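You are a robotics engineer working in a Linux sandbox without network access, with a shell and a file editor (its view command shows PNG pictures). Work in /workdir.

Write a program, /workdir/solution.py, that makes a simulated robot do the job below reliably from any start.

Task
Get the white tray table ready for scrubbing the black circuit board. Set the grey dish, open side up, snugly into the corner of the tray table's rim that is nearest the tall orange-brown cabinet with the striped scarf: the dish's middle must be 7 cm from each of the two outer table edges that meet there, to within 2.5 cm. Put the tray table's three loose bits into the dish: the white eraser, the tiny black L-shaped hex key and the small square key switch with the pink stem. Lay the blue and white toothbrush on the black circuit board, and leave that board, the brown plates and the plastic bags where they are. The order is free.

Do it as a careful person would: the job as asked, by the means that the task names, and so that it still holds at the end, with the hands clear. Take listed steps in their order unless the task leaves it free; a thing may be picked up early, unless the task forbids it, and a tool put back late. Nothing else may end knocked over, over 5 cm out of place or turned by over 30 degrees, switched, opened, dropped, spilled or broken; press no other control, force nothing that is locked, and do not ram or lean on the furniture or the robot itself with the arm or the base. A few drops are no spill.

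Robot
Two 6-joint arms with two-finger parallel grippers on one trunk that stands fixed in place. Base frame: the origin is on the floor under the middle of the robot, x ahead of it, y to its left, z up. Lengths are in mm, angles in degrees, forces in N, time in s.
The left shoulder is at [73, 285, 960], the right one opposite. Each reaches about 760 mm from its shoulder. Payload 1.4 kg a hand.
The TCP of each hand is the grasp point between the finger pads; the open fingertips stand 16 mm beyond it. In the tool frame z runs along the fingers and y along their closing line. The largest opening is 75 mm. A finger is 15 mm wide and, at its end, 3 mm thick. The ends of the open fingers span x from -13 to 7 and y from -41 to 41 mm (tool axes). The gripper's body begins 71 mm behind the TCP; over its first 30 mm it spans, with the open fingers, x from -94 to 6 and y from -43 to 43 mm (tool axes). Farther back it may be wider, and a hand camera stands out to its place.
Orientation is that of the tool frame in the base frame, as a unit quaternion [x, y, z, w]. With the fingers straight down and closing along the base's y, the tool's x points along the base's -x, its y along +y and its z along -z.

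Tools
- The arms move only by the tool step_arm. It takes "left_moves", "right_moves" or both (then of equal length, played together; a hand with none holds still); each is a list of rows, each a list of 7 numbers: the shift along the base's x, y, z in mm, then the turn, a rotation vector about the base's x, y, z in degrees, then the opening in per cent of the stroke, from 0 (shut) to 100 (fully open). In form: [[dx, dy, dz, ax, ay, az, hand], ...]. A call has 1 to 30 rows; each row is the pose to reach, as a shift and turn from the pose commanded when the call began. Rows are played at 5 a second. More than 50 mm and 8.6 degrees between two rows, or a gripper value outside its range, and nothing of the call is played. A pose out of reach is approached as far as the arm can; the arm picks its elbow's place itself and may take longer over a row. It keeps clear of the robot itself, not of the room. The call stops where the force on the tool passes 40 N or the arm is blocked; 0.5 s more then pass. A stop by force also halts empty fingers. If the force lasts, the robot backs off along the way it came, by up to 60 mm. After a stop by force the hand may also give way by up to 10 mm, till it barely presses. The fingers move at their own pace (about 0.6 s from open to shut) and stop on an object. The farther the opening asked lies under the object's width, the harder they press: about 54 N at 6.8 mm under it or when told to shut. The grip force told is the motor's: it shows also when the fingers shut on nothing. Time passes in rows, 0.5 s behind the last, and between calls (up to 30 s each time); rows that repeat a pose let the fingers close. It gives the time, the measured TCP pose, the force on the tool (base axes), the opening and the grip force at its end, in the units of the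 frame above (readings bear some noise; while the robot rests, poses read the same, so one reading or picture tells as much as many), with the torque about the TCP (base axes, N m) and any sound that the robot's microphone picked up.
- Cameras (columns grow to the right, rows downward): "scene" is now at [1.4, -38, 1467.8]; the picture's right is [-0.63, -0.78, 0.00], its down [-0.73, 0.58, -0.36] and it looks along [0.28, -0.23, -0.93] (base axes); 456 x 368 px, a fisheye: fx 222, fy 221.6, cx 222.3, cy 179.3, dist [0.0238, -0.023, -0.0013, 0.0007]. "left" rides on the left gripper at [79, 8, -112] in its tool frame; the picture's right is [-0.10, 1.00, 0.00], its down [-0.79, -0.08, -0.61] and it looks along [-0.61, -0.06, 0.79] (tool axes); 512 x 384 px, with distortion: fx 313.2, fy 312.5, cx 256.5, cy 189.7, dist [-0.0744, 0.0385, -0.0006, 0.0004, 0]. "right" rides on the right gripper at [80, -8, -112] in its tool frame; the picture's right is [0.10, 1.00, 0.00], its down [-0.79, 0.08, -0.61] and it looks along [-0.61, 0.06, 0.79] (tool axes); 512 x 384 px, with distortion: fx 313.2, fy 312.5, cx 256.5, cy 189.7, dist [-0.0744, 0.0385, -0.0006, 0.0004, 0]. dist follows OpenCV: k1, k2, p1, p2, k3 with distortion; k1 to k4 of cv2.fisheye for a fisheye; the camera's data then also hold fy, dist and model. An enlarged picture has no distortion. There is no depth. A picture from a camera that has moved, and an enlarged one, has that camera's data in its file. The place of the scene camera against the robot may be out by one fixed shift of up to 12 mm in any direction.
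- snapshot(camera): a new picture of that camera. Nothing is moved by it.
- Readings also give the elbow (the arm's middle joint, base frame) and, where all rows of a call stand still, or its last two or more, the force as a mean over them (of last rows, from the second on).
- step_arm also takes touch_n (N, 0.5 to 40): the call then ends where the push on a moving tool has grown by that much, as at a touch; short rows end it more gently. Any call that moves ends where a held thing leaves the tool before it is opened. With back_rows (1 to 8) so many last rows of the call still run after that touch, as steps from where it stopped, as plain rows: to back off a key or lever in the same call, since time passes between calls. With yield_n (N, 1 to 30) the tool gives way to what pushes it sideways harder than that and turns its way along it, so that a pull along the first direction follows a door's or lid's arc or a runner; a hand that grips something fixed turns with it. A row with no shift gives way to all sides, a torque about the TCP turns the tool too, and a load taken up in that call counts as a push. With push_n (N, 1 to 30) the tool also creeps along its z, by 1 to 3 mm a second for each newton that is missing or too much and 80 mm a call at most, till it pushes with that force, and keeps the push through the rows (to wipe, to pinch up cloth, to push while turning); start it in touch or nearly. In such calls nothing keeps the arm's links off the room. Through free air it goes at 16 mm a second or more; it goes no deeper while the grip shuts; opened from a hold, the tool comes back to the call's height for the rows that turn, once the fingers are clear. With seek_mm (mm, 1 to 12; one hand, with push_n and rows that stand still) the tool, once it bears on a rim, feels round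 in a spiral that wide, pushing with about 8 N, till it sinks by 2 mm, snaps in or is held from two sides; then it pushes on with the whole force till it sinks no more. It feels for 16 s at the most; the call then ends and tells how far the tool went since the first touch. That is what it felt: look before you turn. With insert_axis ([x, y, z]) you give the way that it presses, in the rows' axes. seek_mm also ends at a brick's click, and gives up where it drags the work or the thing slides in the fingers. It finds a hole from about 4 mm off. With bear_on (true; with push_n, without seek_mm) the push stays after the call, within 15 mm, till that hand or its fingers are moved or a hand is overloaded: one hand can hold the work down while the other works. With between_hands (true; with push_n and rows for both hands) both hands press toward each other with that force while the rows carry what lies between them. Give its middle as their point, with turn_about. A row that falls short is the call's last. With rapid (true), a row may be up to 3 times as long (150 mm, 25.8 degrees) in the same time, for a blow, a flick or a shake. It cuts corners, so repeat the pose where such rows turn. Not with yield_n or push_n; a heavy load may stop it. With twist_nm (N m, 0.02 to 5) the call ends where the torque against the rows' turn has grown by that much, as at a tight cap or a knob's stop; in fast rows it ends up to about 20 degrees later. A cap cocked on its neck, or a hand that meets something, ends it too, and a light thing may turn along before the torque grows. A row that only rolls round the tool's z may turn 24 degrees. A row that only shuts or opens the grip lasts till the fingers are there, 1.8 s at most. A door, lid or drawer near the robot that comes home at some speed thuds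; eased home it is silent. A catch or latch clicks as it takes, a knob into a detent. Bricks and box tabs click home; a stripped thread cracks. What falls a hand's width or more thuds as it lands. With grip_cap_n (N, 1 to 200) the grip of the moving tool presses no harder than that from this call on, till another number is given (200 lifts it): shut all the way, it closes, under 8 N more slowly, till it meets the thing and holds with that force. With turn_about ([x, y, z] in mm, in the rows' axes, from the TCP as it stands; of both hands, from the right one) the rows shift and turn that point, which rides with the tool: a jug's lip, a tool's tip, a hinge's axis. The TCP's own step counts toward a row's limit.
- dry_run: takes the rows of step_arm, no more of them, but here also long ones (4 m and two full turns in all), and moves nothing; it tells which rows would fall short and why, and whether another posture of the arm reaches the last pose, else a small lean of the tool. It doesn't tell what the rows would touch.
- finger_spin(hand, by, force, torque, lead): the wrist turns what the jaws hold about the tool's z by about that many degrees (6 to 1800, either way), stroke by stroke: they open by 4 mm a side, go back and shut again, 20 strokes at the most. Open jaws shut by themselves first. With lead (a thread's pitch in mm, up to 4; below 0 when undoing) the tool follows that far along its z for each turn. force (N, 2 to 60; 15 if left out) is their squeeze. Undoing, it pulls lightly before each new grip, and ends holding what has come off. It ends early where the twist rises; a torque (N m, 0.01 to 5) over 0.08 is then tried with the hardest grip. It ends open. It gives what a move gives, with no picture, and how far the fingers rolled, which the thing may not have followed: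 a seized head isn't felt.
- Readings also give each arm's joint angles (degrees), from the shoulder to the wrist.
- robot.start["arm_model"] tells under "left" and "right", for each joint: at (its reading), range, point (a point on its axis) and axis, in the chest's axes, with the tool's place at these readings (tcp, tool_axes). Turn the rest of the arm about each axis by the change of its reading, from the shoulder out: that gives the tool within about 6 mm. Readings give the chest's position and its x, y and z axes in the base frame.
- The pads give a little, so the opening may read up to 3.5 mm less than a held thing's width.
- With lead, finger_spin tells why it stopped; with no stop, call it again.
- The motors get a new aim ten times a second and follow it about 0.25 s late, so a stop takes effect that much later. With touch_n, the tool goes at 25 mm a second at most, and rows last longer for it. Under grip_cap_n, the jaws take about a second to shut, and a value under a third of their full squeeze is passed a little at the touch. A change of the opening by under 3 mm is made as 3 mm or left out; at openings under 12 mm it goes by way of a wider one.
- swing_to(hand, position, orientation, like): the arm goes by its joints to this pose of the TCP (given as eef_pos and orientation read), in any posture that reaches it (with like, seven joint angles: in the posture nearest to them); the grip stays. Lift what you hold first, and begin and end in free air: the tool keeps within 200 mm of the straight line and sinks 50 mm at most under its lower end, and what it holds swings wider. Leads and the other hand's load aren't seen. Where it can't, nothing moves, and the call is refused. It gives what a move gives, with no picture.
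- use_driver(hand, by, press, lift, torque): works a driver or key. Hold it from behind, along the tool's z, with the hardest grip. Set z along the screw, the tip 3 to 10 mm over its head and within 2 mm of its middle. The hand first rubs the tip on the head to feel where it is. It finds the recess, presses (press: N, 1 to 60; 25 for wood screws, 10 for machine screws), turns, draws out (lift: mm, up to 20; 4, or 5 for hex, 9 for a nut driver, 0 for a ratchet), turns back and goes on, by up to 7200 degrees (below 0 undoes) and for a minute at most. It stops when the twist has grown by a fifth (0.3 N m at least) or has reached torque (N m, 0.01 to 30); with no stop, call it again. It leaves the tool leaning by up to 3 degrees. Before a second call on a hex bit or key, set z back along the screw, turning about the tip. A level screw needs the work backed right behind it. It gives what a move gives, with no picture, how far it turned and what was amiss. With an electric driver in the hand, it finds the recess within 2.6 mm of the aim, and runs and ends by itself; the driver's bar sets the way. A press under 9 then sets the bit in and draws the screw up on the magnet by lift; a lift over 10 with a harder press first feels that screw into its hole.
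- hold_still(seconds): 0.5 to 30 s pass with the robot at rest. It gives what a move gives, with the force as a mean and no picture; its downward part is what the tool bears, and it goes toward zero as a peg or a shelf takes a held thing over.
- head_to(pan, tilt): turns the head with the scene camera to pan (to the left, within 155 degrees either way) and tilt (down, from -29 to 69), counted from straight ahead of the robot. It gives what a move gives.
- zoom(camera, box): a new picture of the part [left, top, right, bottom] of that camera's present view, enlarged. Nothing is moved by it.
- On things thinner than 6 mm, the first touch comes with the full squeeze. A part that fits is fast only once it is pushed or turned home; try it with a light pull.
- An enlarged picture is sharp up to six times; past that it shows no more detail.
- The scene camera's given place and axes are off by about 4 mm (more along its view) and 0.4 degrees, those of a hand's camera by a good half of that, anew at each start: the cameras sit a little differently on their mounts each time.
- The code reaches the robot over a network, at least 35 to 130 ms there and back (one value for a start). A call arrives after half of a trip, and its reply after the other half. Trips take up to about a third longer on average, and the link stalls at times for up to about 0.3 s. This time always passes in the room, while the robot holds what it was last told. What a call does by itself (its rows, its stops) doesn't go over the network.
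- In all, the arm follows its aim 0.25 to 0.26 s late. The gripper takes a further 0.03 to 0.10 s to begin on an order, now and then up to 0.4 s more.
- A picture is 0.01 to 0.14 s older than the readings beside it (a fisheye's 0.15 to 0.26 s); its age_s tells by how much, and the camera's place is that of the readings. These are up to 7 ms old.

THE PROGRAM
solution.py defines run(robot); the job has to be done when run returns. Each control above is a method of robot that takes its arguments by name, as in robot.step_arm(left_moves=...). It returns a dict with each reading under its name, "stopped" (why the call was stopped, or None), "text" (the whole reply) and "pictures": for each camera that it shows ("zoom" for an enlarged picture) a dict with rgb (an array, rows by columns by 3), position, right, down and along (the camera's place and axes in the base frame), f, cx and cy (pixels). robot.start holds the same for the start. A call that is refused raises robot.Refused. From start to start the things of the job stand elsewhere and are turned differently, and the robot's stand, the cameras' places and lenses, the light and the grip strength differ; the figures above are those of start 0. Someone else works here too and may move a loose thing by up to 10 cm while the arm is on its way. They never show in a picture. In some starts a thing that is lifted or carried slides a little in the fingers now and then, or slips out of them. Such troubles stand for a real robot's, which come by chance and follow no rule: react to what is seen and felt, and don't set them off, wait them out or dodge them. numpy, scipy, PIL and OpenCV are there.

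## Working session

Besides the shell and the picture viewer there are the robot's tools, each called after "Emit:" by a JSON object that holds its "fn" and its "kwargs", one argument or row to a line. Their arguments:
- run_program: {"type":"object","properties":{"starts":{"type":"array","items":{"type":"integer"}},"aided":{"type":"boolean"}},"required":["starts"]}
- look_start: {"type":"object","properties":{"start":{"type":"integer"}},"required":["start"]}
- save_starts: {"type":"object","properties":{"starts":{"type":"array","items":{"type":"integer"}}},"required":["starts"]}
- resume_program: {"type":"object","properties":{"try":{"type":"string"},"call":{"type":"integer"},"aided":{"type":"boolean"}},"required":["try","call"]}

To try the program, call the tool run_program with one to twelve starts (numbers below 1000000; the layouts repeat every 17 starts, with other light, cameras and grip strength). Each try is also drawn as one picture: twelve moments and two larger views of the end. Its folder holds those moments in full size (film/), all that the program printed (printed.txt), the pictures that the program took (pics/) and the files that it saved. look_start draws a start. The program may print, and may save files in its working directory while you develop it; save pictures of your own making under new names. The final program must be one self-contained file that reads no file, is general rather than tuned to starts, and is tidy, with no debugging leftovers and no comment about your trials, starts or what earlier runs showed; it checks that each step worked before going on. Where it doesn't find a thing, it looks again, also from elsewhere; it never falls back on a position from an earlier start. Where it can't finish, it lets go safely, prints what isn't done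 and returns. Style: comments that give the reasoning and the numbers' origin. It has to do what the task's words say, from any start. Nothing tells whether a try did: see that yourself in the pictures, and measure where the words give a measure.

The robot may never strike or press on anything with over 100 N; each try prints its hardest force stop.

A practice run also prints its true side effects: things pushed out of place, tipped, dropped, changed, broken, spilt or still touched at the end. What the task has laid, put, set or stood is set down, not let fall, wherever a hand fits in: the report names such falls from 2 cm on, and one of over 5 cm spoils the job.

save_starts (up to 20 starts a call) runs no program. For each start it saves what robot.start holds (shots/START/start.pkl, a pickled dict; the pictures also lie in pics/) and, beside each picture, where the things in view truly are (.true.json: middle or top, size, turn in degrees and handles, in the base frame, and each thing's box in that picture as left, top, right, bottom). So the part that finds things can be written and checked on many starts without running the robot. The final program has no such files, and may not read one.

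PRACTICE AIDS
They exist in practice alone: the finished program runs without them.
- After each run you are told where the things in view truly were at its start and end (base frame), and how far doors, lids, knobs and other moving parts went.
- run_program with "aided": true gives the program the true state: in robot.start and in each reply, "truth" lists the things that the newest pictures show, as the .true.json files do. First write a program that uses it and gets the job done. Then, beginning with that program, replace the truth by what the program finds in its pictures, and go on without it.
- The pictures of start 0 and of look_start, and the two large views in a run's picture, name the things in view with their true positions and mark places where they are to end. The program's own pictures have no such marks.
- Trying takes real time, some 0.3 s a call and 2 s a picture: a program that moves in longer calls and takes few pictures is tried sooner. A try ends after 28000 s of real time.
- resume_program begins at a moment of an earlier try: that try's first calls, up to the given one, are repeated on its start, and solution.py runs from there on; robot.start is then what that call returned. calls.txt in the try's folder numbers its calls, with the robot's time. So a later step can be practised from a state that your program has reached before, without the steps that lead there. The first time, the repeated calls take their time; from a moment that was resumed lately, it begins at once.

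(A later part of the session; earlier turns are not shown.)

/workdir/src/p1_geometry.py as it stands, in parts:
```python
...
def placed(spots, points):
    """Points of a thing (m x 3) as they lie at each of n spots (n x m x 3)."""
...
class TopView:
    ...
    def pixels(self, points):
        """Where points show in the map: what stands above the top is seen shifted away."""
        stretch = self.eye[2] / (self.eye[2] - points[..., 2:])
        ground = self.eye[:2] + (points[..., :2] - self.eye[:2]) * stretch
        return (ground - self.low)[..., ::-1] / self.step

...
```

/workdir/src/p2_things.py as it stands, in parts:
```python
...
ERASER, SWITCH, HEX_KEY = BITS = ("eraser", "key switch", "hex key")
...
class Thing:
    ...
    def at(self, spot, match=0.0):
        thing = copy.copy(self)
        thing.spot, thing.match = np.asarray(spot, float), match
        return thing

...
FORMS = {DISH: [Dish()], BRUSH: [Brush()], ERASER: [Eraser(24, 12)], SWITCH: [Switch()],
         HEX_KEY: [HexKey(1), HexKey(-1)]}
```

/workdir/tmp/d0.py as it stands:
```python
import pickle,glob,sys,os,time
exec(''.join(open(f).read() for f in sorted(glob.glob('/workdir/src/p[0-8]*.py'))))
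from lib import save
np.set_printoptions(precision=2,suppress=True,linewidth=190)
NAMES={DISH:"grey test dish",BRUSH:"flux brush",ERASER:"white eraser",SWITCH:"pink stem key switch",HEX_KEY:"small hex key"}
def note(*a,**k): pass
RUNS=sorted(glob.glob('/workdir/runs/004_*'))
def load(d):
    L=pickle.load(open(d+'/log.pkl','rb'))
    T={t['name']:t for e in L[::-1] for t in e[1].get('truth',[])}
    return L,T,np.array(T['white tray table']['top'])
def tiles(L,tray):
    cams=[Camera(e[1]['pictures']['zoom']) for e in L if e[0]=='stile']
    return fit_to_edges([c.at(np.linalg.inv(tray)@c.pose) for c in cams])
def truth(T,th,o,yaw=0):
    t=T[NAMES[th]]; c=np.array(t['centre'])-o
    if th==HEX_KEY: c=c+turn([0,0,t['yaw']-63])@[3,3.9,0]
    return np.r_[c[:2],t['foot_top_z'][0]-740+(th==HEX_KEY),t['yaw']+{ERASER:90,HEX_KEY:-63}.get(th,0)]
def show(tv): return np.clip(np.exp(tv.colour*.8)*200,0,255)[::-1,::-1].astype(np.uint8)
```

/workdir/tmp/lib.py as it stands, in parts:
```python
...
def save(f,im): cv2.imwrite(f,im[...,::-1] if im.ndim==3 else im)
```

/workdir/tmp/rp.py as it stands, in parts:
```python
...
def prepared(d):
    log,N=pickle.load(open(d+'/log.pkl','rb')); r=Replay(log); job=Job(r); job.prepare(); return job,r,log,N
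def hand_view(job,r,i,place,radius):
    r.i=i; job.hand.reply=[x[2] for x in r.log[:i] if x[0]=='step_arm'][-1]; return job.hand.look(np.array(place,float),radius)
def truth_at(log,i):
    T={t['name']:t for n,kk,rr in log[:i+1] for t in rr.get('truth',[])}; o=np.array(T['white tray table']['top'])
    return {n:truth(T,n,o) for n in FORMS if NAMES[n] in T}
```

```bash
cd /workdir; cat tmp/notes.py tmp/sv.py tmp/rp.py; python tmp/notes.py runs/010_start41 | cut -c1-260
```

```text
import pickle,sys,numpy as np
np.set_printoptions(precision=1,suppress=True,linewidth=200)
args=sys.argv[1:]; rng=None; skip=('at','likeness')
if args[0].startswith('-'): rng=list(map(int,args.pop(0)[1:].split(':'))); skip=()
for d in args:
    log,N=pickle.load(open(d+'/log.pkl','rb')); print('==',d,len(log))
    for i,a,k in N:
        if a[0] in skip or (rng and not rng[0]<=i<=rng[1]): continue
        print(i,*[round(float(x),2) if isinstance(x,(float,np.floating)) else x for x in a])
# sv.py out run:surveyindex ... : mosaic of surveys
from d0 import *
def surveys(d):
    log,N=pickle.load(open(d+'/log.pkl','rb')); S=[]; cams=[]
    pic=[r for n,k,r in log if n=='snapshot' and 'scene' in r['pictures']][0]['pictures']['scene']; tray=find_tray(pic)
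    for i,(n,k,r) in enumerate(log):
        if n=='zoom' and k['camera']=='scene':
            c=Camera(r['pictures']['zoom']); cams.append(c.at(np.linalg.inv(tray)@c.pose))
            if len(cams)==4: S.append((i,cams,r)); cams=[]
    return S,tray,log,N
if __name__=='__main__':
    ims=[]
    for a in sys.argv[1:]:
        d,ks=a.split(':'); S,*_=surveys('/workdir/runs/'+d)
        for k in ks.split(','):
            tv=TopView(fit_to_edges(S[int(k)][1]),(-265,-205),(110,175),.7); ims.append(show(tv))
    while len(ims)>3 and len(ims)%3: ims.append(ims[0]*0)
    save('/workdir/tmp/a.png',np.vstack([np.hstack(ims[i:i+3]) for i in range(0,len(ims),3)]))
# replay a logged run through the present code (as far as the calls agree in kind); collects hand views
from d0 import *
class End(Exception): pass
class Replay:
    class Refused(Exception): pass
    def __init__(s,log): s.log=log; s.i=1; s.start=log[0][2]
    def __getattr__(s,name):
        def call(**kw):
            if s.i>=len(s.log) or s.log[s.i][0]!=name: raise End(s.i)
            s.i+=1; return s.log[s.i-1][2]
        return call
def prepared(d):
    log,N=pickle.load(open(d+'/log.pkl','rb')); r=Replay(log); job=Job(r); job.prepare(); return job,r,log,N
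def hand_view(job,r,i,place,radius):
    r.i=i; job.hand.reply=[x[2] for x in r.log[:i] if x[0]=='step_arm'][-1]; return job.hand.look(np.array(place,float),radius)
def truth_at(log,i):
    T={t['name']:t for n,kk,rr in log[:i+1] for t in rr.get('truth',[])}; o=np.array(T['white tray table']['top'])
    return {n:truth(T,n,o) for n in FORMS if NAMES[n] in T}
== runs/010_start41 384
8 survey grey dish [ -86.6 -109.     0.     2.8] 0.78; toothbrush [-110.5   30.2    0.   180. ] 0.93; eraser [-207.4  -10.2    0.     1.4] 0.84; key switch [  48.  -131.6    0.     0.9] 0.99; hex key [ 10.3 -39.1   0.  340.6] 0.93;
23 survey grey dish [ -86.6 -108.7    0.     3.3] 0.78; toothbrush [-110.5   30.2    0.   180. ] 0.93; eraser [-207.4  -10.2    0.     1.4] 0.85; key switch [  48.  -131.6    0.     0.9] 0.99; hex key [ 10.4 -39.1   0.  340.6] 0.93;
23 plan eraser [-207.3  -11.2    0. ] 1.44 0.0 42 [-102.4  -94.6    4.     3.3]
25 again eraser [-1.8  0.8  0.   0.8] 0.83
33 shut 20.5 24
36 INJECT [-142.6  -64.    32. ]
48 survey grey dish [ -86.9 -109.4    0.     3.3] 0.76; toothbrush [-110.5   30.5    0.   180. ] 0.93; key switch [  48.  -131.6    0.     0.9] 0.99; hex key [ 10.3 -39.1   0.  340.6] 0.94;
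50 search eraser [-105.  -70.   70.] 80.0 (array([-19.7, -41.3,   0. ,  97.4]), 0.6395647329399854)
50 plan eraser [-19.7 -41.3   0.7] 7.44 8.0 65 [ -61.9 -107.9    4.    93.3]
52 again eraser None None
57 survey grey dish [ -86.6 -109.4    0.     3.3] 0.77; toothbrush [-110.5   30.5    0.   180. ] 0.93; key switch [  48.  -131.6    0.     0.9] 0.99; hex key [ 10.3 -39.1   0.  340.6] 0.94;
59 search eraser [-30. -70.  70.] 80.0 False
61 search eraser [-105.  -70.   70.] 80.0 (array([-21.3, -40.8,   0. , 108.8]), 0.6346723316770768)
61 plan eraser [-21.3 -40.8   0.7] 18.84 8.0 65 [-111.6 -110.8    4.    93.3]
63 again eraser None None
68 survey grey dish [ -86.6 -109.7    0.     3.8] 0.76; toothbrush [-110.5   30.2    0.   180. ] 0.93; key switch [  48.  -131.6    0.     0.9] 0.99; hex key [ 10.4 -39.1   0.  340.6] 0.93;
70 search eraser [-30. -70.  70.] 80.0 False
72 search eraser [-105.  -70.   70.] 80.0 (array([-16.7, -45.5,   0. , 131.9]), 0.6328660995994795)
72 plan eraser [-16.7 -45.5   0.7] 41.88 8.0 65 [ -76.  -119.     4.   153.8]
74 again eraser None None
79 survey grey dish [ -86.6 -109.4    0.     3.3] 0.77; toothbrush [-110.7   30.2    0.   180. ] 0.93; key switch [  48.  -131.6    0.     0.9] 0.99; hex key [ 10.3 -39.1   0.  340.6] 0.93;
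81 search eraser [-30. -70.  70.] 80.0 False
83 search eraser [-105.  -70.   70.] 80.0 (array([ -9.3, -56.7,   0. , 118.6]), 0.6270823262705006)
83 plan eraser [ -3.6 -67.3   0.7] -61.44 8.0 34 [-111.8 -105.8    4.   108.3]
86 again eraser None None
91 survey grey dish [ -86.6 -109.7    0.     3.3] 0.76; toothbrush [-110.7   30.2    0.   180. ] 0.93; key switch [  48.  -131.6    0.     0.9] 0.99; hex key [ 10.3 -39.3   0.  340.6] 0.94;
93 search eraser [-30. -70.  70.] 80.0 False
95 search eraser [ -30. -140.   70.] 80.0 (array([-20.4, -49.8,   0. , 126.8]), 0.6283511341020722)
95 plan eraser [-26.5 -39.5   3.2] -53.16 40.0 34.5 [ -66.6 -108.5    4.   123.3]
98 again eraser None None
103 survey grey dish [ -86.3 -109.4    0.     3.3] 0.77; toothbrush [-110.5   30.5    0.   180. ] 0.93; key switch [  48.  -131.6    0.     0.9] 0.99; hex key [ 10.3 -39.1   0.  340.6] 0.93;
105 search eraser [-30. -70.  70.] 80.0 False
107 search eraser [-105.  -70.   70.] 80.0 (array([-29.2, -46.3,   0. , 168.7]), 0.6441363663725044)
107 plan eraser [-32.1 -45.7   2. ] 78.72 24.0 59 [-97.2 -95.    4.  183.3]
109 again eraser None None
114 survey grey dish [ -86.6 -109.4    0.     3.3] 0.76; toothbrush [-110.5   30.2    0.   180. ] 0.93; key switch [  48.  -131.6    0.     0.9] 0.99; hex key [ 10.5 -39.1   0.  341.2] 0.93;
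116 search eraser [-30. -70.  70.] 80.0 False
118 search eraser [-105.  -70.   70.] 80.0 (array([-26.7, -46.7,   0. , 169.6]), 0.6439293457787111)
118 plan eraser [-14.8 -48.3   1.4] -10.44 16.0 31 [-101.  -120.2    4.   168.3]
120 again eraser None None
125 survey grey dish [ -86.3 -109.4    0.     3.3] 0.77; toothbrush [-110.5   30.5    0.   180. ] 0.93; key switch [  48.  -131.6    0.     0.9] 0.99; hex key [ 10.5 -39.1   0.  341.2] 0.93;
127 search eraser [-30. -70.  70.] 80.0 False
129 search eraser [-105.  -70.   70.] 80.0 (array([-29.3, -45.1,   0. , 169.4]), 0.6318195219889884)
129 plan key switch [  48.  -131.6    2. ] 0.9 24.0 35 [-117.4  -91.1    4.     3.3]
132 again key switch [ 1.1 -2.1  0.   0.2] 0.98
143 shut 14.3 15
164 survey grey dish [ -86.6 -109.7    0.     3.8] 0.76; toothbrush [-110.5   30.2    0.   180. ] 0.93; key switch [-116.2  -90.2    4.     0.9] 0.83; hex key [ 10.3 -39.1   0.  340.6] 0.94;
166 search eraser [-30. -70.  70.] 80.0 False
168 search eraser [-105.  -70.   70.] 80.0 (array([-14. , -57.7,   0. , 123.8]), 0.6318771247039477)
168 plan hex key [ 17.8 -45.    1.4] -19.4 16.0 17.3 [-63.  -88.1   4.  348.8]
170 again hex key [ 0.2 -2.5  0.  -0.6] 0.9
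176 shut 2.5 2.3
181 INJECT [-30.7 -77.9  31.5]
193 survey grey dish [ -86.3 -109.4    0.     3.3] 0.74; toothbrush [-110.7   30.2    0.   180. ] 0.93; key switch [-116.6  -90.1    4.    84.3] 0.83; hex key [-35.8 -84.3   4.  288.8] 0.83;
195 search eraser [-30. -70.  70.] 80.0 False
197 search eraser [ -30. -140.   70.] 80.0 (array([-19.5, -53.4,   0. , 136.4]), 0.5583319834370863)
197 plan toothbrush [-95.7  30.2   0.7] -0.0 8.0 33 [-79.9 102.6   8.  182.4]
199 again toothbrush [0.6 1.2 0.  0. ] 0.81
210 shut 12.7 13
229 survey grey dish [ -86.6 -109.4    0.     3.3] 0.75; toothbrush [-79.2 103.8   8.  182.6] 0.83; key switch [-116.3  -90.1    4.    87. ] 0.81; hex key [-35.9 -84.5   4.  289.4] 0.82;
231 search eraser [-30. -70.  70.] 80.0 False
233 search eraser [-105.  -70.   70.] 80.0 (array([-27.4, -46.6,   0. ,  -7.4]), 0.6240439604684124)
233 plan grey dish [-89.3 -63.2   4. ] 3.3 0.0 22.5 [-185.5 -135.5    0.     0. ]
236 again grey dish [-1.1 -1.4  0.  -0.4] 0.87
245 shut 1.9 2.5
249 INJECT [-167.5  -79.6   11.9]
266 survey grey dish [-184.6 -136.2    0.     0. ] 0.79; toothbrush [-79.2 103.8   8.  182.6] 0.84; key switch [-212.8 -113.5    4.     0.2] 0.82; hex key [-131.4 -111.1    4.   286.9] 0.77;
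268 search eraser [-30. -70.  70.] 80.0 False
270 search eraser [-105.  -70.   70.] 80.0 False
272 search eraser [-105.    0.   70.] 80.0 False
274 search eraser [ -30. -140.   70.] 80.0 (array([-111.1,  -88.9,    0. ,  170.3]), 0.7074976932086117)
274 plan hex key [-134.1 -121.3    4. ] -73.1 0.0 22.3 [-154.6 -121.2    4.   285. ]
277 again hex key None None
282 survey grey dish [-184.9 -136.2    0.     0. ] 0.79; toothbrush [-79.2 103.8   8.  182.6] 0.83; key switch [-213.4 -113.5    4.     2. ] 0.85; hex key [-129.3 -112.7    0.   286.9] 0.77;
284 search eraser [-105.  -70.   70.] 80.0 False
286 search eraser [-105. -140.   70.] 80.0 (array([-191.3,  -70.1,    0. ,  153. ]), 0.6119793080734685)
286 plan hex key [-132.  -122.9    0. ] -73.1 0.0 22.3 [-154.9 -146.2    4.   285. ]
289 again hex key [-3.9 -1.2  0.  -1.2] 0.77
296 shut 6.5 2.3
316 survey grey dish [-209.2 -172.5    0.     7. ] 0.65; toothbrush [-79.4 103.8   8.  182.6] 0.83; key switch [-240.7 -155.2    4.     1.8] 0.82;
318 search eraser [-180.  -70.   70.] 80.0 (array([-103.4,  -41.3,    0. ,    2.4]), 0.6360464003257833)
320 search hex key [-180. -140.   70.] 80.0 False
322 search hex key [-105. -140.   70.] 80.0 False
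324 search hex key [-180. -140.   70.] -0.0 (array([-159., -137.,    4.,  285.]), 0.7900322637706996)
324 plan hex key [-163.6 -141.4    4. ] -75.0 0.0 22.3 [-176.4 -153.3    4.   277.1]
327 again hex key None None
332 survey grey dish [-209.2 -172.8    0.     8. ] 0.65; toothbrush [-79.4 103.8   8.  182.6] 0.84; key switch [-239.5 -155.1    4.     0. ] 0.83;
334 search eraser [-105.  -70.   70.] 80.0 False
336 search eraser [-105.    0.   70.] 80.0 False
338 search eraser [-105.  -70.   70.] -0.0 False
340 search eraser [-30. -70.  70.] 80.0 False
342 search eraser [-105.    0.   70.] -0.0 False
344 search eraser [-180.  -70.   70.] 80.0 (array([-100.2,  -39.5,    0. ,   10.6]), 0.6409847629294885)
346 search hex key [-180. -140.   70.] 80.0 False
348 search hex key [-105. -140.   70.] 80.0 False
350 search hex key [-180. -140.   70.] -0.0 False
352 search hex key [-180.  -70.   70.] 80.0 False
354 search hex key [-105.  -70.   70.] 80.0 False
356 search hex key [-105. -140.   70.] -0.0 False
358 search hex key [-180.  -70.   70.] -0.0 (array([-158.7, -140.3,    4. ,  288.7]), 0.8777378351986409)
358 plan hex key [-161.  -150.6    4. ] -71.3 0.0 22.3 [-192.2 -150.2    4.   352.9]
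360 again hex key None None
365 survey grey dish [-206.8 -172.2    0.     6.6] 0.64; toothbrush [-79.2 103.8   8.  182.6] 0.82; key switch [-239.9 -155.6    4.     8.4] 0.83;
367 search eraser [-105.  -70.   70.] 80.0 False
369 search eraser [-105.    0.   70.] 80.0 False
371 search eraser [-105.  -70.   70.] -0.0 False
373 search eraser [-30. -70.  70.] 80.0 False
375 search eraser [-105.    0.   70.] -0.0 False
377 search eraser [-180.  -70.   70.] 80.0 (array([-102.8,  -41.6,    0. ,  182.9]), 0.6416074079512619)
379 search hex key [-180. -140.   70.] 80.0 False
381 search hex key [-105. -140.   70.] 80.0 False
383 search hex key [-180. -140.   70.] -0.0 (array([-158.5, -137.2,    4. ,  286.9]), 0.7628223997354509)
```

```bash
cd /workdir; python tmp/notes.py runs/010_start43 | cut -c1-260; ls runs/010_start43
```

```text
== runs/010_start43 522
8 survey grey dish [ -53.2 -117.     0.    -4.7] 0.74; toothbrush [-48.2  25.3   0.  181.9] 0.84; eraser [-201.   -16.7    0.    72.7] 0.82; key switch [ -6.  -15.9   0.   -3.6] 0.96; hex key [-145.4  -53.6    0.   206.9] 0.94;
23 survey grey dish [ -53.2 -117.     0.    -4.7] 0.74; toothbrush [-48.2  25.1   0.  182.2] 0.84; eraser [-201.2  -16.7    0.    72.7] 0.83; key switch [ -6.1 -15.9   0.   -3.6] 0.96; hex key [-145.4  -53.6    0.   206.9] 0.93;
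23 plan eraser [-201.2  -16.7    0. ] 72.72 0.0 44 [ -77.7 -110.     4.    70.3]
26 again eraser [-0.4  2.2  0.   1.6] 0.68
37 shut 20.8 24
40 INJECT [-119.8  -78.    30.1]
52 survey grey dish [ -53.1 -116.9    0.   174.9] 0.75; toothbrush [-48.5  25.3   0.  181.9] 0.83; key switch [ -6.  -15.9   0.   -3.6] 0.96; hex key [-145.4  -53.6    0.   206.9] 0.94;
54 search eraser [-105.  -70.   70.] 80.0 (array([-30. , -52.6,   0. ,   9.7]), 0.7321158357280096)
54 plan eraser [-29.2 -52.4   0. ] 99.72 0.0 56.5 [ -44.  -127.8    4.   369.9]
56 again eraser None None
61 survey grey dish [ -52.8 -116.9    0.   174.4] 0.75; toothbrush [-48.5  25.3   0.  181.9] 0.84; key switch [ -6.1 -15.9   0.   -3.6] 0.96; hex key [-145.4  -53.6    0.   206.9] 0.94;
63 search eraser [-30. -70.  70.] 80.0 (array([-127.4, -108.6,    0. ,  110.9]), 0.7018931504465092)
63 plan eraser [-123.1 -119.9    0. ] -69.12 0.0 44 [ -78.1 -119.5    4.   444.4]
66 again eraser None None
71 survey grey dish [ -53.1 -116.9    0.   174.9] 0.75; toothbrush [-48.5  25.3   0.  181.9] 0.84; key switch [ -6.  -15.9   0.   -3.6] 0.96; hex key [-145.4  -53.6    0.   206.9] 0.94;
73 search eraser [-105. -140.   70.] 80.0 (array([-96.3, -45.7,   0. ,  15. ]), 0.7961109163827957)
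73 plan eraser [-92.9 -44.8   0. ] -75.0 0.0 58 [ -41.8 -102.9    4.   354.9]
76 again eraser None None
81 survey grey dish [ -53.1 -116.9    0.   174.9] 0.75; toothbrush [-48.5  25.3   0.  181.9] 0.84; key switch [ -6.  -15.9   0.   -3.6] 0.96; hex key [-145.4  -53.6    0.   206.9] 0.94;
83 search eraser [-105.  -70.   70.] 80.0 (array([-33.1, -52.9,   0. ,   3.1]), 0.7155150504197543)
83 plan eraser [-32.1 -52.8   0. ] 93.12 0.0 63 [-66.2 -95.7   4.  354.9]
85 again eraser None None
90 survey grey dish [ -53.1 -116.9    0.   174.9] 0.75; toothbrush [-48.2  25.1   0.  182.2] 0.84; key switch [ -6.  -15.9   0.   -3.6] 0.96; hex key [-145.4  -53.6    0.   206.9] 0.93;
92 search eraser [-30. -70.  70.] 80.0 (array([-128.3, -108.9,    0. ,  108. ]), 0.6802913043012911)
92 plan eraser [-135.4  -98.6    0. ] 108.0 0.0 37 [ -28.6 -124.1    4.   444.9]
94 again eraser None None
99 survey grey dish [ -53.1 -116.9    0.   174.9] 0.75; toothbrush [-48.2  25.1   0.  182.2] 0.84; key switch [ -6.1 -15.9   0.   -3.6] 0.96; hex key [-145.4  -53.6    0.   206.9] 0.94;
101 search eraser [-105. -140.   70.] 80.0 (array([-88.2, -44.4,   0. ,  13.4]), 0.773760157852519)
101 plan eraser [-77.2 -38.7   0. ] 13.44 0.0 38 [ -69.  -125.5    4.   369.9]
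103 again eraser None None
108 survey grey dish [ -52.8 -116.9    0.   174.4] 0.75; toothbrush [-48.5  25.3   0.  181.9] 0.84; key switch [ -6.  -15.9   0.   -3.6] 0.96; hex key [-145.4  -53.6    0.   206.9] 0.93;
110 search eraser [-105.  -70.   70.] 80.0 (array([-30.7, -51. ,   0. ,   2.3]), 0.7093567303647368)
110 plan eraser [-31.7 -51.    0. ] 92.28 0.0 63 [ -59.2 -131.4    4.   354.4]
112 again eraser None None
117 survey grey dish [ -53.1 -116.6    0.   174.9] 0.75; toothbrush [-48.2  25.3   0.  181.9] 0.83; key switch [ -6.  -15.9   0.   -3.6] 0.96; hex key [-145.4  -53.6    0.   206.9] 0.94;
119 search eraser [-30. -70.  70.] 80.0 (array([-127.4, -111.4,    0. ,  105. ]), 0.6883591598284152)
119 plan key switch [ -6.  -15.9   1.4] -3.6 16.0 35 [-81.2 -94.    4.  354.9]
122 again key switch [ 2.3 -2.2  0.  -1.1] 0.99
133 shut 14.4 15
137 INJECT [-47.6 -63.   31.5]
149 survey grey dish [ -53.1 -118.1    0.   175.3] 0.77; toothbrush [-48.2  25.3   0.  181.9] 0.83; key switch [-52.7 -61.7   0.   -3.8] 0.97; hex key [-145.4  -53.6    0.   206.9] 0.94;
151 search eraser [-105. -140.   70.] 80.0 (array([-80.9, -45.7,   0. , 163.4]), 0.7939881063999751)
151 plan hex key [-150.6  -50.     0. ] 26.9 0.0 22.3 [ -76.8 -101.1    4.   205.3]
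154 again hex key [-0.2 -0.6  0.   0. ] 0.87
168 survey grey dish [ -53.1 -118.1    0.   175.3] 0.77; toothbrush [-48.5  25.3   0.  181.9] 0.84; key switch [-52.6 -61.7   0.   -3.8] 0.97; hex key [-145.4  -53.6    0.   206.9] 0.93;
170 search eraser [-105.  -70.   70.] 80.0 (array([-33. , -50.7,   0. ,   3.7]), 0.6981691776636862)
170 plan hex key [-150.6  -50.     0. ] 26.9 0.0 22.3 [ -29.  -130.1    4.   205.3]
172 again hex key [0.2 1.4 0.  0. ] 0.93
187 shut 2.3 2.3
190 INJECT [-120.3  -67.5   30.3]
202 survey grey dish [ -52.8 -116.9    0.   174.9] 0.77; toothbrush [-48.5  25.3   0.  181.9] 0.84; key switch [-52.7 -61.7   0.   -3.8] 0.97;
204 search eraser [-30. -70.  70.] 80.0 (array([-129.8, -106.7,    0. ,  104.3]), 0.6783429009607669)
206 search hex key [-105.  -70.   70.] 80.0 (array([-118.7,  -60.4,    0. ,  207.5]), 0.937380395680666)
206 plan key switch [-52.7 -61.7   0. ] -3.75 0.0 35 [ -84.  -129.2    4.   354.9]
208 again key switch [-0.1 -1.5  0.   0. ] 0.98
219 shut 16.9 15
223 INJECT [-69.3 -93.2  30.7]
235 survey grey dish [ -59.2 -137.9    0.   171.1] 0.80; toothbrush [-48.5  25.3   0.  181.9] 0.84; key switch [-68.6 -79.    0.    0. ] 0.97;
237 search eraser [-105. -140.   70.] 80.0 (array([-71. , -54.5,   0. ,  24. ]), 0.6312505624890624)
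239 search hex key [-105.  -70.   70.] 80.0 False
241 search hex key [-105.  -70.   70.] -0.0 False
243 search hex key [-105.    0.   70.] 80.0 False
245 search hex key [-180.  -70.   70.] 80.0 False
247 search hex key [-105. -140.   70.] 80.0 False
249 search hex key [-180.    0.   70.] 80.0 False
251 search hex key [-30. -70.  70.] 80.0 False
253 search hex key [-180. -140.   70.] 80.0 False
255 search hex key [-105.    0.   70.] -0.0 False
257 search hex key [-180.  -70.   70.] -0.0 False
259 search hex key [ -30. -140.   70.] 80.0 False
261 search hex key [-105. -140.   70.] -0.0 False
263 search hex key [-180.    0.   70.] -0.0 False
265 search hex key [-105.   70.   70.] 80.0 False
267 search hex key [-180. -140.   70.] -0.0 False
269 search hex key [-180.   70.   70.] 80.0 False
269 plan toothbrush [-33.5  25.8   1.4] 1.86 16.0 33 [-80.  102.5   8.  182.5]
271 again toothbrush [ 2.  -1.6  0.   0.4] 0.81
282 shut 12.5 13
303 survey grey dish [ -59.2 -138.1    0.   171.1] 0.80; toothbrush [-82.6 101.3   8.  183. ] 0.77; key switch [-68.6 -79.    0.    0. ] 0.97;
305 search eraser [-105.  -70.   70.] 80.0 False
307 search eraser [-30. -70.  70.] 80.0 False
309 search eraser [-105.    0.   70.] 80.0 False
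311 search eraser [-105.  -70.   70.] -0.0 False
313 search eraser [-105. -140.   70.] 80.0 (array([-89.1, -48.7,   0. ,  18. ]), 0.640371756075039)
315 search hex key [-105.  -70.   70.] 80.0 False
317 search hex key [-105.  -70.   70.] -0.0 False
319 search hex key [-105.    0.   70.] 80.0 False
321 search hex key [-180.  -70.   70.] 80.0 False
323 search hex key [-105. -140.   70.] 80.0 False
325 search hex key [-180.    0.   70.] 80.0 False
327 search hex key [-30. -70.  70.] 80.0 False
329 search hex key [-180. -140.   70.] 80.0 False
331 search hex key [-105.    0.   70.] -0.0 False
333 search hex key [-180.  -70.   70.] -0.0 False
335 search hex key [ -30. -140.   70.] 80.0 False
337 search hex key [-105. -140.   70.] -0.0 False
339 search hex key [-180.    0.   70.] -0.0 False
341 search hex key [-105.   70.   70.] 80.0 False
343 search hex key [-180. -140.   70.] -0.0 False
345 search hex key [-180.   70.   70.] 80.0 False
345 plan key switch [-68.6 -82.    1.4] -0.0 16.0 29 [ -26.4 -122.9    4.   366.1]
347 again key switch [ 1.3 -1.3  0.   0. ] 0.98
363 survey grey dish [ -53.8 -137.5    0.   171.1] 0.82; toothbrush [-82.4 101.4   8.  182.9] 0.76; key switch [-68.1 -77.7   0.   -4.7] 0.96;
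365 search eraser [-105.  -70.   70.] 80.0 False
367 search eraser [-105.    0.   70.] 80.0 False
369 search eraser [-30. -70.  70.] 80.0 (array([-129. , -113.2,    0. ,  106.6]), 0.6511460073932392)
371 search hex key [-105.  -70.   70.] 80.0 False
373 search hex key [-105.  -70.   70.] -0.0 (array([-102.3,  -93.4,    4. ,  266.2]), 0.7477103427797556)
373 plan key switch [-67.1 -77.8   0. ] 85.35 0.0 23 [ -86.5 -152.6    4.   351.1]
375 again key switch None None
380 survey grey dish [ -53.8 -137.5    0.   171.1] 0.82; toothbrush [-82.2 101.4   8.  182.9] 0.76; key switch [-68.1 -77.7   0.   -2.9] 0.96; hex key [-102.9  -91.2    4.   266.8] 0.81;
382 search eraser [-105. -140.   70.] 80.0 (array([-82.5, -53.2,   0. , 148.6]), 0.7051807698750007)
382 plan hex key [-108.9  -99.9    4. ] -93.2 0.0 22.3 [ -85.  -142.7    4.   261.1]
385 again hex key None None
390 survey grey dish [ -53.8 -137.5    0.   171.1] 0.82; toothbrush [-82.2 101.3   8.  183. ] 0.76; key switch [-68.2 -77.7   0.   -3.8] 0.96; hex key [-102.9  -91.2    4.   266.8] 0.82;
392 search eraser [-105.  -70.   70.] 80.0 False
394 search eraser [-30. -70.  70.] 80.0 (array([-130.3, -110.8,    0. ,  104.3]), 0.6621168018659436)
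394 plan key switch [-68.2 -77.7   0. ] -3.75 0.0 35 [ -36.3 -155.4    4.   351.1]
397 again key switch [ 0.6 -1.   0.   2.7] 0.96
412 survey grey dish [ -51.2 -137.8    0.   170.6] 0.82; toothbrush [-82.2 101.4   8.  182.9] 0.76; key switch [-67.8 -77.2   0.   -0.9] 0.97; hex key [-101.2  -90.8    4.   270.6] 0.89;
414 search eraser [-105. -140.   70.] 80.0 (array([-82.3, -52.8,   0. , 147.1]), 0.7177994831397331)
414 plan hex key [-106.7  -93.9    4. ] -89.4 0.0 22.3 [ -23.3 -152.5    4.   275.6]
417 again hex key None None
422 survey grey dish [ -51.2 -137.8    0.   170.6] 0.81; toothbrush [-82.4 101.4   8.  182.9] 0.77; key switch [-67.8 -77.2   0.   -0.9] 0.97; hex key [-101.2  -90.7    4.   270.6] 0.88;
424 search eraser [-105.  -70.   70.] 80.0 False
426 search eraser [-30. -70.  70.] 80.0 (array([-130.1, -108.8,    0. ,  105.7]), 0.6621877462037191)
426 plan key switch [-66.1 -77.3   0. ] 89.1 0.0 24.5 [ -72.6 -114.     4.   350.6]
428 again key switch None None
433 survey grey dish [ -51.2 -137.8    0.   170.6] 0.82; toothbrush [-82.6 101.3   8.  183. ] 0.77; key switch [-67.8 -77.2   0.   -0.9] 0.97; hex key [-101.2  -90.8    4.   270.6] 0.89;
435 search eraser [-105. -140.   70.] 80.0 (array([-82.6, -52.3,   0. , 148.6]), 0.7315787171467745)
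435 plan hex key [-106.7  -93.9    4. ] -89.4 0.0 22.3 [ -79.2 -123.     4.   275.6]
438 again hex key None None
443 survey grey dish [ -51.2 -137.8    0.   170.6] 0.81; toothbrush [-82.2 101.4   8.  182.9] 0.76; key switch [-67.8 -77.2   0.   -2.9] 0.97; hex key [-101.2  -90.8    4.   270.6] 0.88;
445 search eraser [-105.  -70.   70.] 80.0 False
447 search eraser [-30. -70.  70.] 80.0 (array([-128.3, -112.8,    0. ,  109.6]), 0.6407511861182782)
447 plan key switch [-67.8 -77.2   2. ] -2.85 24.0 35 [ -84.1 -152.6    4.   350.6]
449 again key switch [ 2.3 -1.6  0.   0. ] 0.98
463 shut 15.0 15
487 survey toothbrush [-82.6 101.4   8.  182.9] 0.77; key switch [ -64.9 -177.8    0.    -2.9] 0.89; hex key [-97.1 -86.3   0.  271.9] 0.94;
489 search grey dish [ -30. -140.   70.] 80.0 False
491 search grey dish [-105. -140.   70.] 80.0 False
493 search grey dish [-30. -70.  70.] 80.0 False
495 search grey dish [-105.  -70.   70.] 80.0 False
497 search grey dish [-105. -140.   70.] -0.0 False
499 search grey dish [-105.  -70.   70.] -0.0 False
501 search grey dish [-180. -140.   70.] 80.0 False
503 search grey dish [-180.  -70.   70.] 80.0 False
505 search grey dish [-105.    0.   70.] 80.0 False
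507 search grey dish [-180. -140.   70.] -0.0 False
509 search grey dish [-180.  -70.   70.] -0.0 False
511 search grey dish [-105.    0.   70.] -0.0 False
513 search grey dish [-180.    0.   70.] 80.0 False
515 search grey dish [-105.   70.   70.] 80.0 False
517 search grey dish [-180.    0.   70.] -0.0 False
519 search grey dish [-180.   70.   70.] 80.0 False
521 search eraser [-105. -140.   70.] 80.0 (array([-90.4, -50.5,   0. ,  12. ]), 0.65658541425911)
calls.txt
film
film.png
log.pkl
pics
printed.txt
solution.py
```

```bash
cd /workdir/tmp; cat d0.py; python sv.py 010_start41:2,12,14 010_start43:2,12,21
```

```text
import pickle,glob,sys,os,time
exec(''.join(open(f).read() for f in sorted(glob.glob('/workdir/src/p[0-8]*.py'))))
from lib import save
np.set_printoptions(precision=2,suppress=True,linewidth=190)
NAMES={DISH:"grey test dish",BRUSH:"flux brush",ERASER:"white eraser",SWITCH:"pink stem key switch",HEX_KEY:"small hex key"}
def note(*a,**k): pass
RUNS=sorted(glob.glob('/workdir/runs/004_*'))
def load(d):
    L=pickle.load(open(d+'/log.pkl','rb'))
    T={t['name']:t for e in L[::-1] for t in e[1].get('truth',[])}
    return L,T,np.array(T['white tray table']['top'])
def tiles(L,tray):
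    cams=[Camera(e[1]['pictures']['zoom']) for e in L if e[0]=='stile']
    return fit_to_edges([c.at(np.linalg.inv(tray)@c.pose) for c in cams])
def truth(T,th,o,yaw=0):
    t=T[NAMES[th]]; c=np.array(t['centre'])-o
    if th==HEX_KEY: c=c+turn([0,0,t['yaw']-63])@[3,3.9,0]
    return np.r_[c[:2],t['foot_top_z'][0]-740+(th==HEX_KEY),t['yaw']+{ERASER:90,HEX_KEY:-63}.get(th,0)]
def show(tv): return np.clip(np.exp(tv.colour*.8)*200,0,255)[::-1,::-1].astype(np.uint8)
```

View /workdir/tmp/a.png

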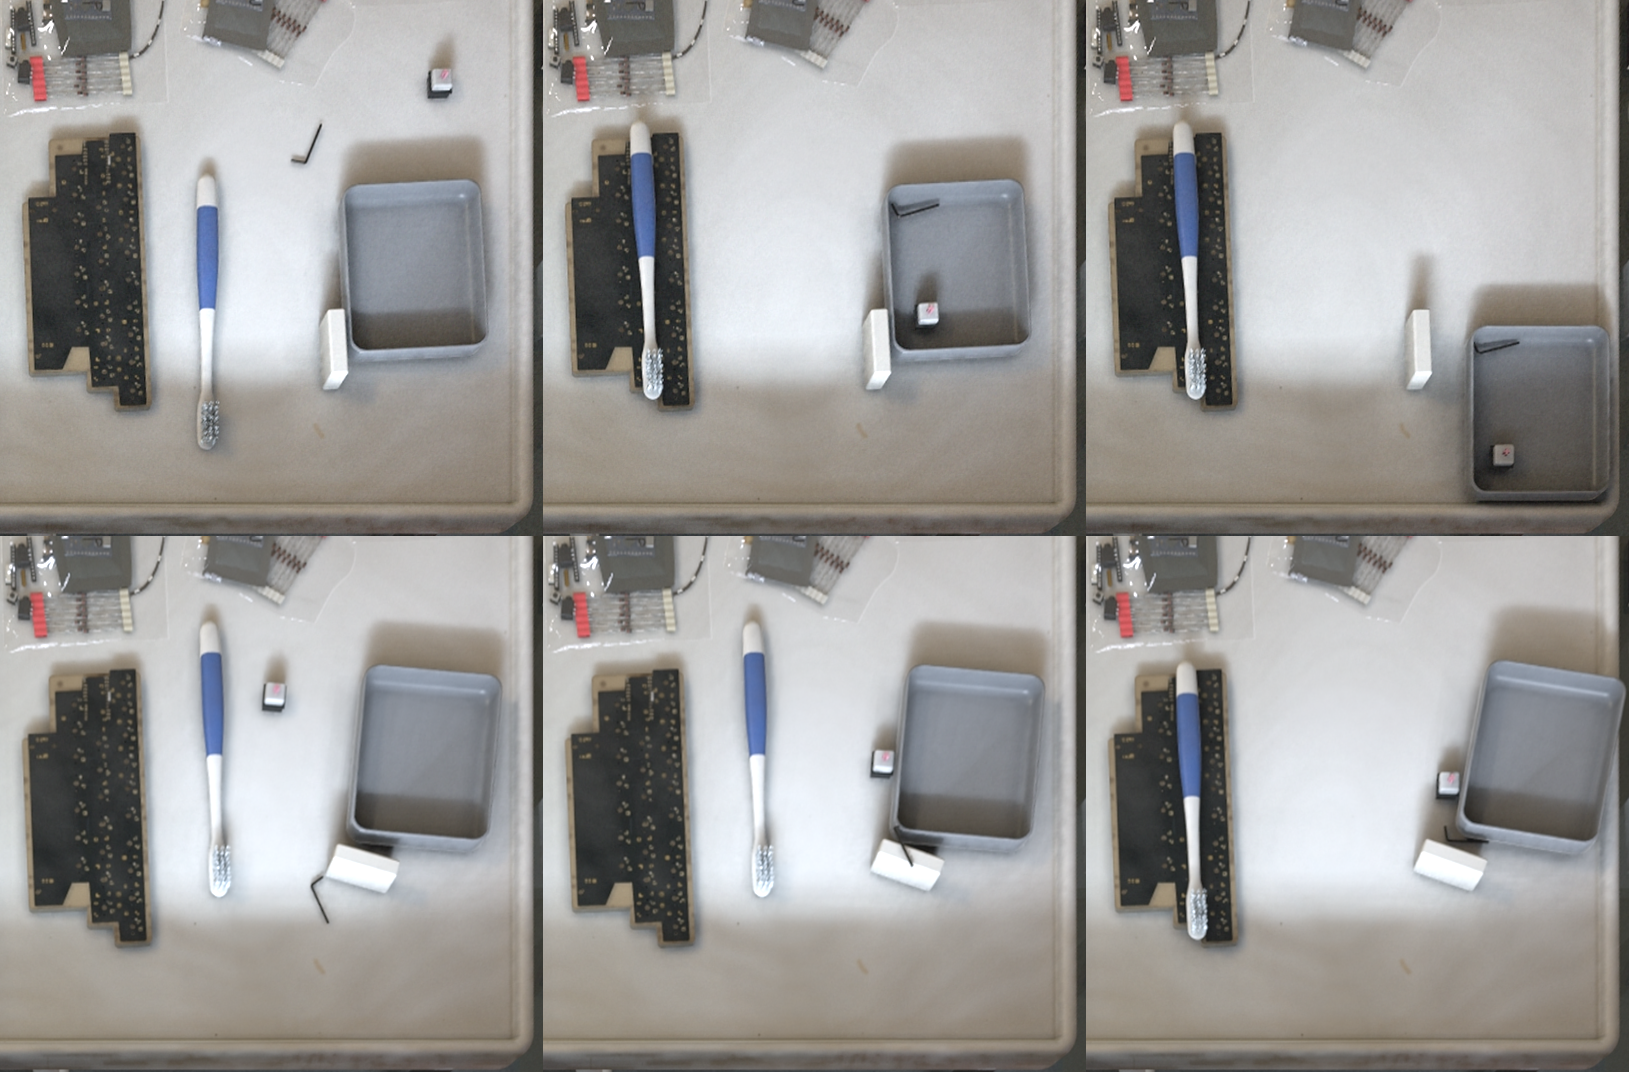

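```bash
cd /workdir/tmp; cat mk.py g4.py; cat > h1.py <<'E'
from rp import *
ims=[]
for d,idx in (('010_start41',(49,52,273)),('010_start43',(53,62,72))):
    job,r,log,N=prepared('/workdir/runs/'+d)
    for i in idx:
        while log[i][0]!='snapshot': i-=1
        n=[a for j,a,k in N if j==i+1 and a[0] in('search','again')]
        print(d,i,n,truth_at(log,i).get(ERASER))
        tv=hand_view(job,r,i,[-90,-70],130); im=show(tv).copy()
        if n and n[0][0]=='search' and n[0][4]:
            e=FORMS[ERASER][0].at(n[0][4][0]); p=tv.pixels(placed(e.spot,[[22,12,12],[22,-12,12],[-22,-12,12],[-22,12,12]]))[0]
            p=np.array(im.shape[1::-1])-1-p; cv2.polylines(im,[p.round().astype(np.int32)],True,(255,0,0),1)
        ims.append(im)
save('a.png',np.vstack([np.hstack(ims[:3]),np.hstack(ims[3:])]))
E
python h1.py
```

```text
# cache: head mosaics (cameras, truth) and hand views (camera, truth) of logged runs
from rp import *
H=[];V=[]
for d in sys.argv[2:]:
    job,r,log,N=prepared(d); cams=[]
    for i,(n,k,rep) in enumerate(log):
        if n=='zoom' and k['camera']=='scene':
            c=Camera(rep['pictures']['zoom']); cams.append(c.at(np.linalg.inv(job.tray)@c.pose))
            if len(cams)==4:
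                f=fit_to_edges(cams); cams=[]
                if i>10: H.append((d[-11:]+':%d'%i,[(c.data,c.pose) for c in f],truth_at(log,i),job.survey.bags))
        if n=='snapshot' and 'right' in rep['pictures'] and i>19:
            r.i=i; h=job.hand; h.reply=[x[2] for x in log[:i] if x[0]=='step_arm'][-1]; c,tool=h.snapshot()
            V.append((d[-11:]+':%d'%i,c.data,h.calibration.corrected(h.angles,tool)@h.mount,c.free,tips_of(h.pose),truth_at(log,i),len(H)-1))
pickle.dump((H,V),open(sys.argv[1],'wb')); print(len(H),len(V))
# true and best false scores in head mosaics and hand views
from d0 import *
H,V=pickle.load(open(sys.argv[1],'rb')); names=[n for n in FORMS if n[-3:] in sys.argv[2].split(',')]
def sv(h):
    S=Survey.__new__(Survey); S.view=TopView([Camera(d).at(p) for d,p in h[1]],-TRAY.half,TRAY.half,.6); S.places=S.view.ground[...,:2]
    S.rim=(np.abs(S.places)>TRAY.half-TRAY.rim_width).any(-1); S.board=S._board(); S.bags=h[3]; S.things={DISH:Dish().at(h[2][DISH])}; return S
def best(n,view,sup,near=None):
    out=[]
    for D in FORMS[n]:
        D=copy.copy(D); D.enough=-1; out.append(D.find(view,sup,near))
    return max(filter(None,out),key=lambda t:t.match,default=None)
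res={n:dict(ht=[],hf=[],vt=[],vf=[]) for n in names}
for j,h in enumerate(H):
    S=sv(h); views=[('h',h[0],S.view,h[2])]
    for l,data,pose,free,tips,T,k in V:
        if k==j: c=Camera(data).at(pose); c.free=free; views.append(('v',l,TopView([c],tips[:2]-100,tips[:2]+100,.5),T))
    for kind,l,view,T in views:
        for n in names:
            if n not in T: continue
            sp=T[n]; far=lambda p:np.abs(p-sp[:2]).max(1)>20
            g=best(n,view,lambda p:np.where(far(p),S.support(n,p),np.nan))
            if g: res[n][kind+'f'].append((round(g.match,2),l,*g.spot[:2].astype(int).tolist()))
            if view.shows(placed(sp,lattice((-18,0,18),(-10,10),[0]))).min()>0:
                f=best(n,view,lambda p:np.where(far(p),np.nan,S.support(n,p)))
                res[n][kind+'t'].append((round(f.match,2) if f else -1,l,f and round(float(np.linalg.norm((f.spot-sp)[:2])))))
for n in names:
    for k,v in res[n].items(): print(n,k,len(v),sorted(v,reverse=k[1]=='f')[:5])
010_start41 49 [('search', 'eraser', array([-105.,  -70.,   70.]), np.float64(80.0), (array([-19.69, -41.33,   0.  ,  97.44]), 0.6395647329399854))] [-140.  -55.    0.  -87.]
010_start41 51 [('again', 'eraser', None, None)] [-140.  -55.    0.  -87.]
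010_start41 273 [('search', 'eraser', array([ -30., -140.,   70.]), np.float64(80.0), (array([-111.09,  -88.91,    0.  ,  170.28]), 0.7074976932086117))] [-141.  -54.    0.  185.]
010_start43 53 [('search', 'eraser', array([-105.,  -70.,   70.]), np.float64(80.0), (array([-29.97, -52.57,   0.  ,   9.72]), 0.7321158357280096))] [-129.  -75.    0.   45.]
010_start43 62 [('search', 'eraser', array([-30., -70.,  70.]), np.float64(80.0), (array([-127.37, -108.65,    0.  ,  110.88]), 0.7018931504465092))] [-129.  -75.    0.   45.]
010_start43 72 [('search', 'eraser', array([-105., -140.,   70.]), np.float64(80.0), (array([-96.3 , -45.71,   0.  ,  15.  ]), 0.7961109163827957))] [-129.  -75.    0.   45.]
```

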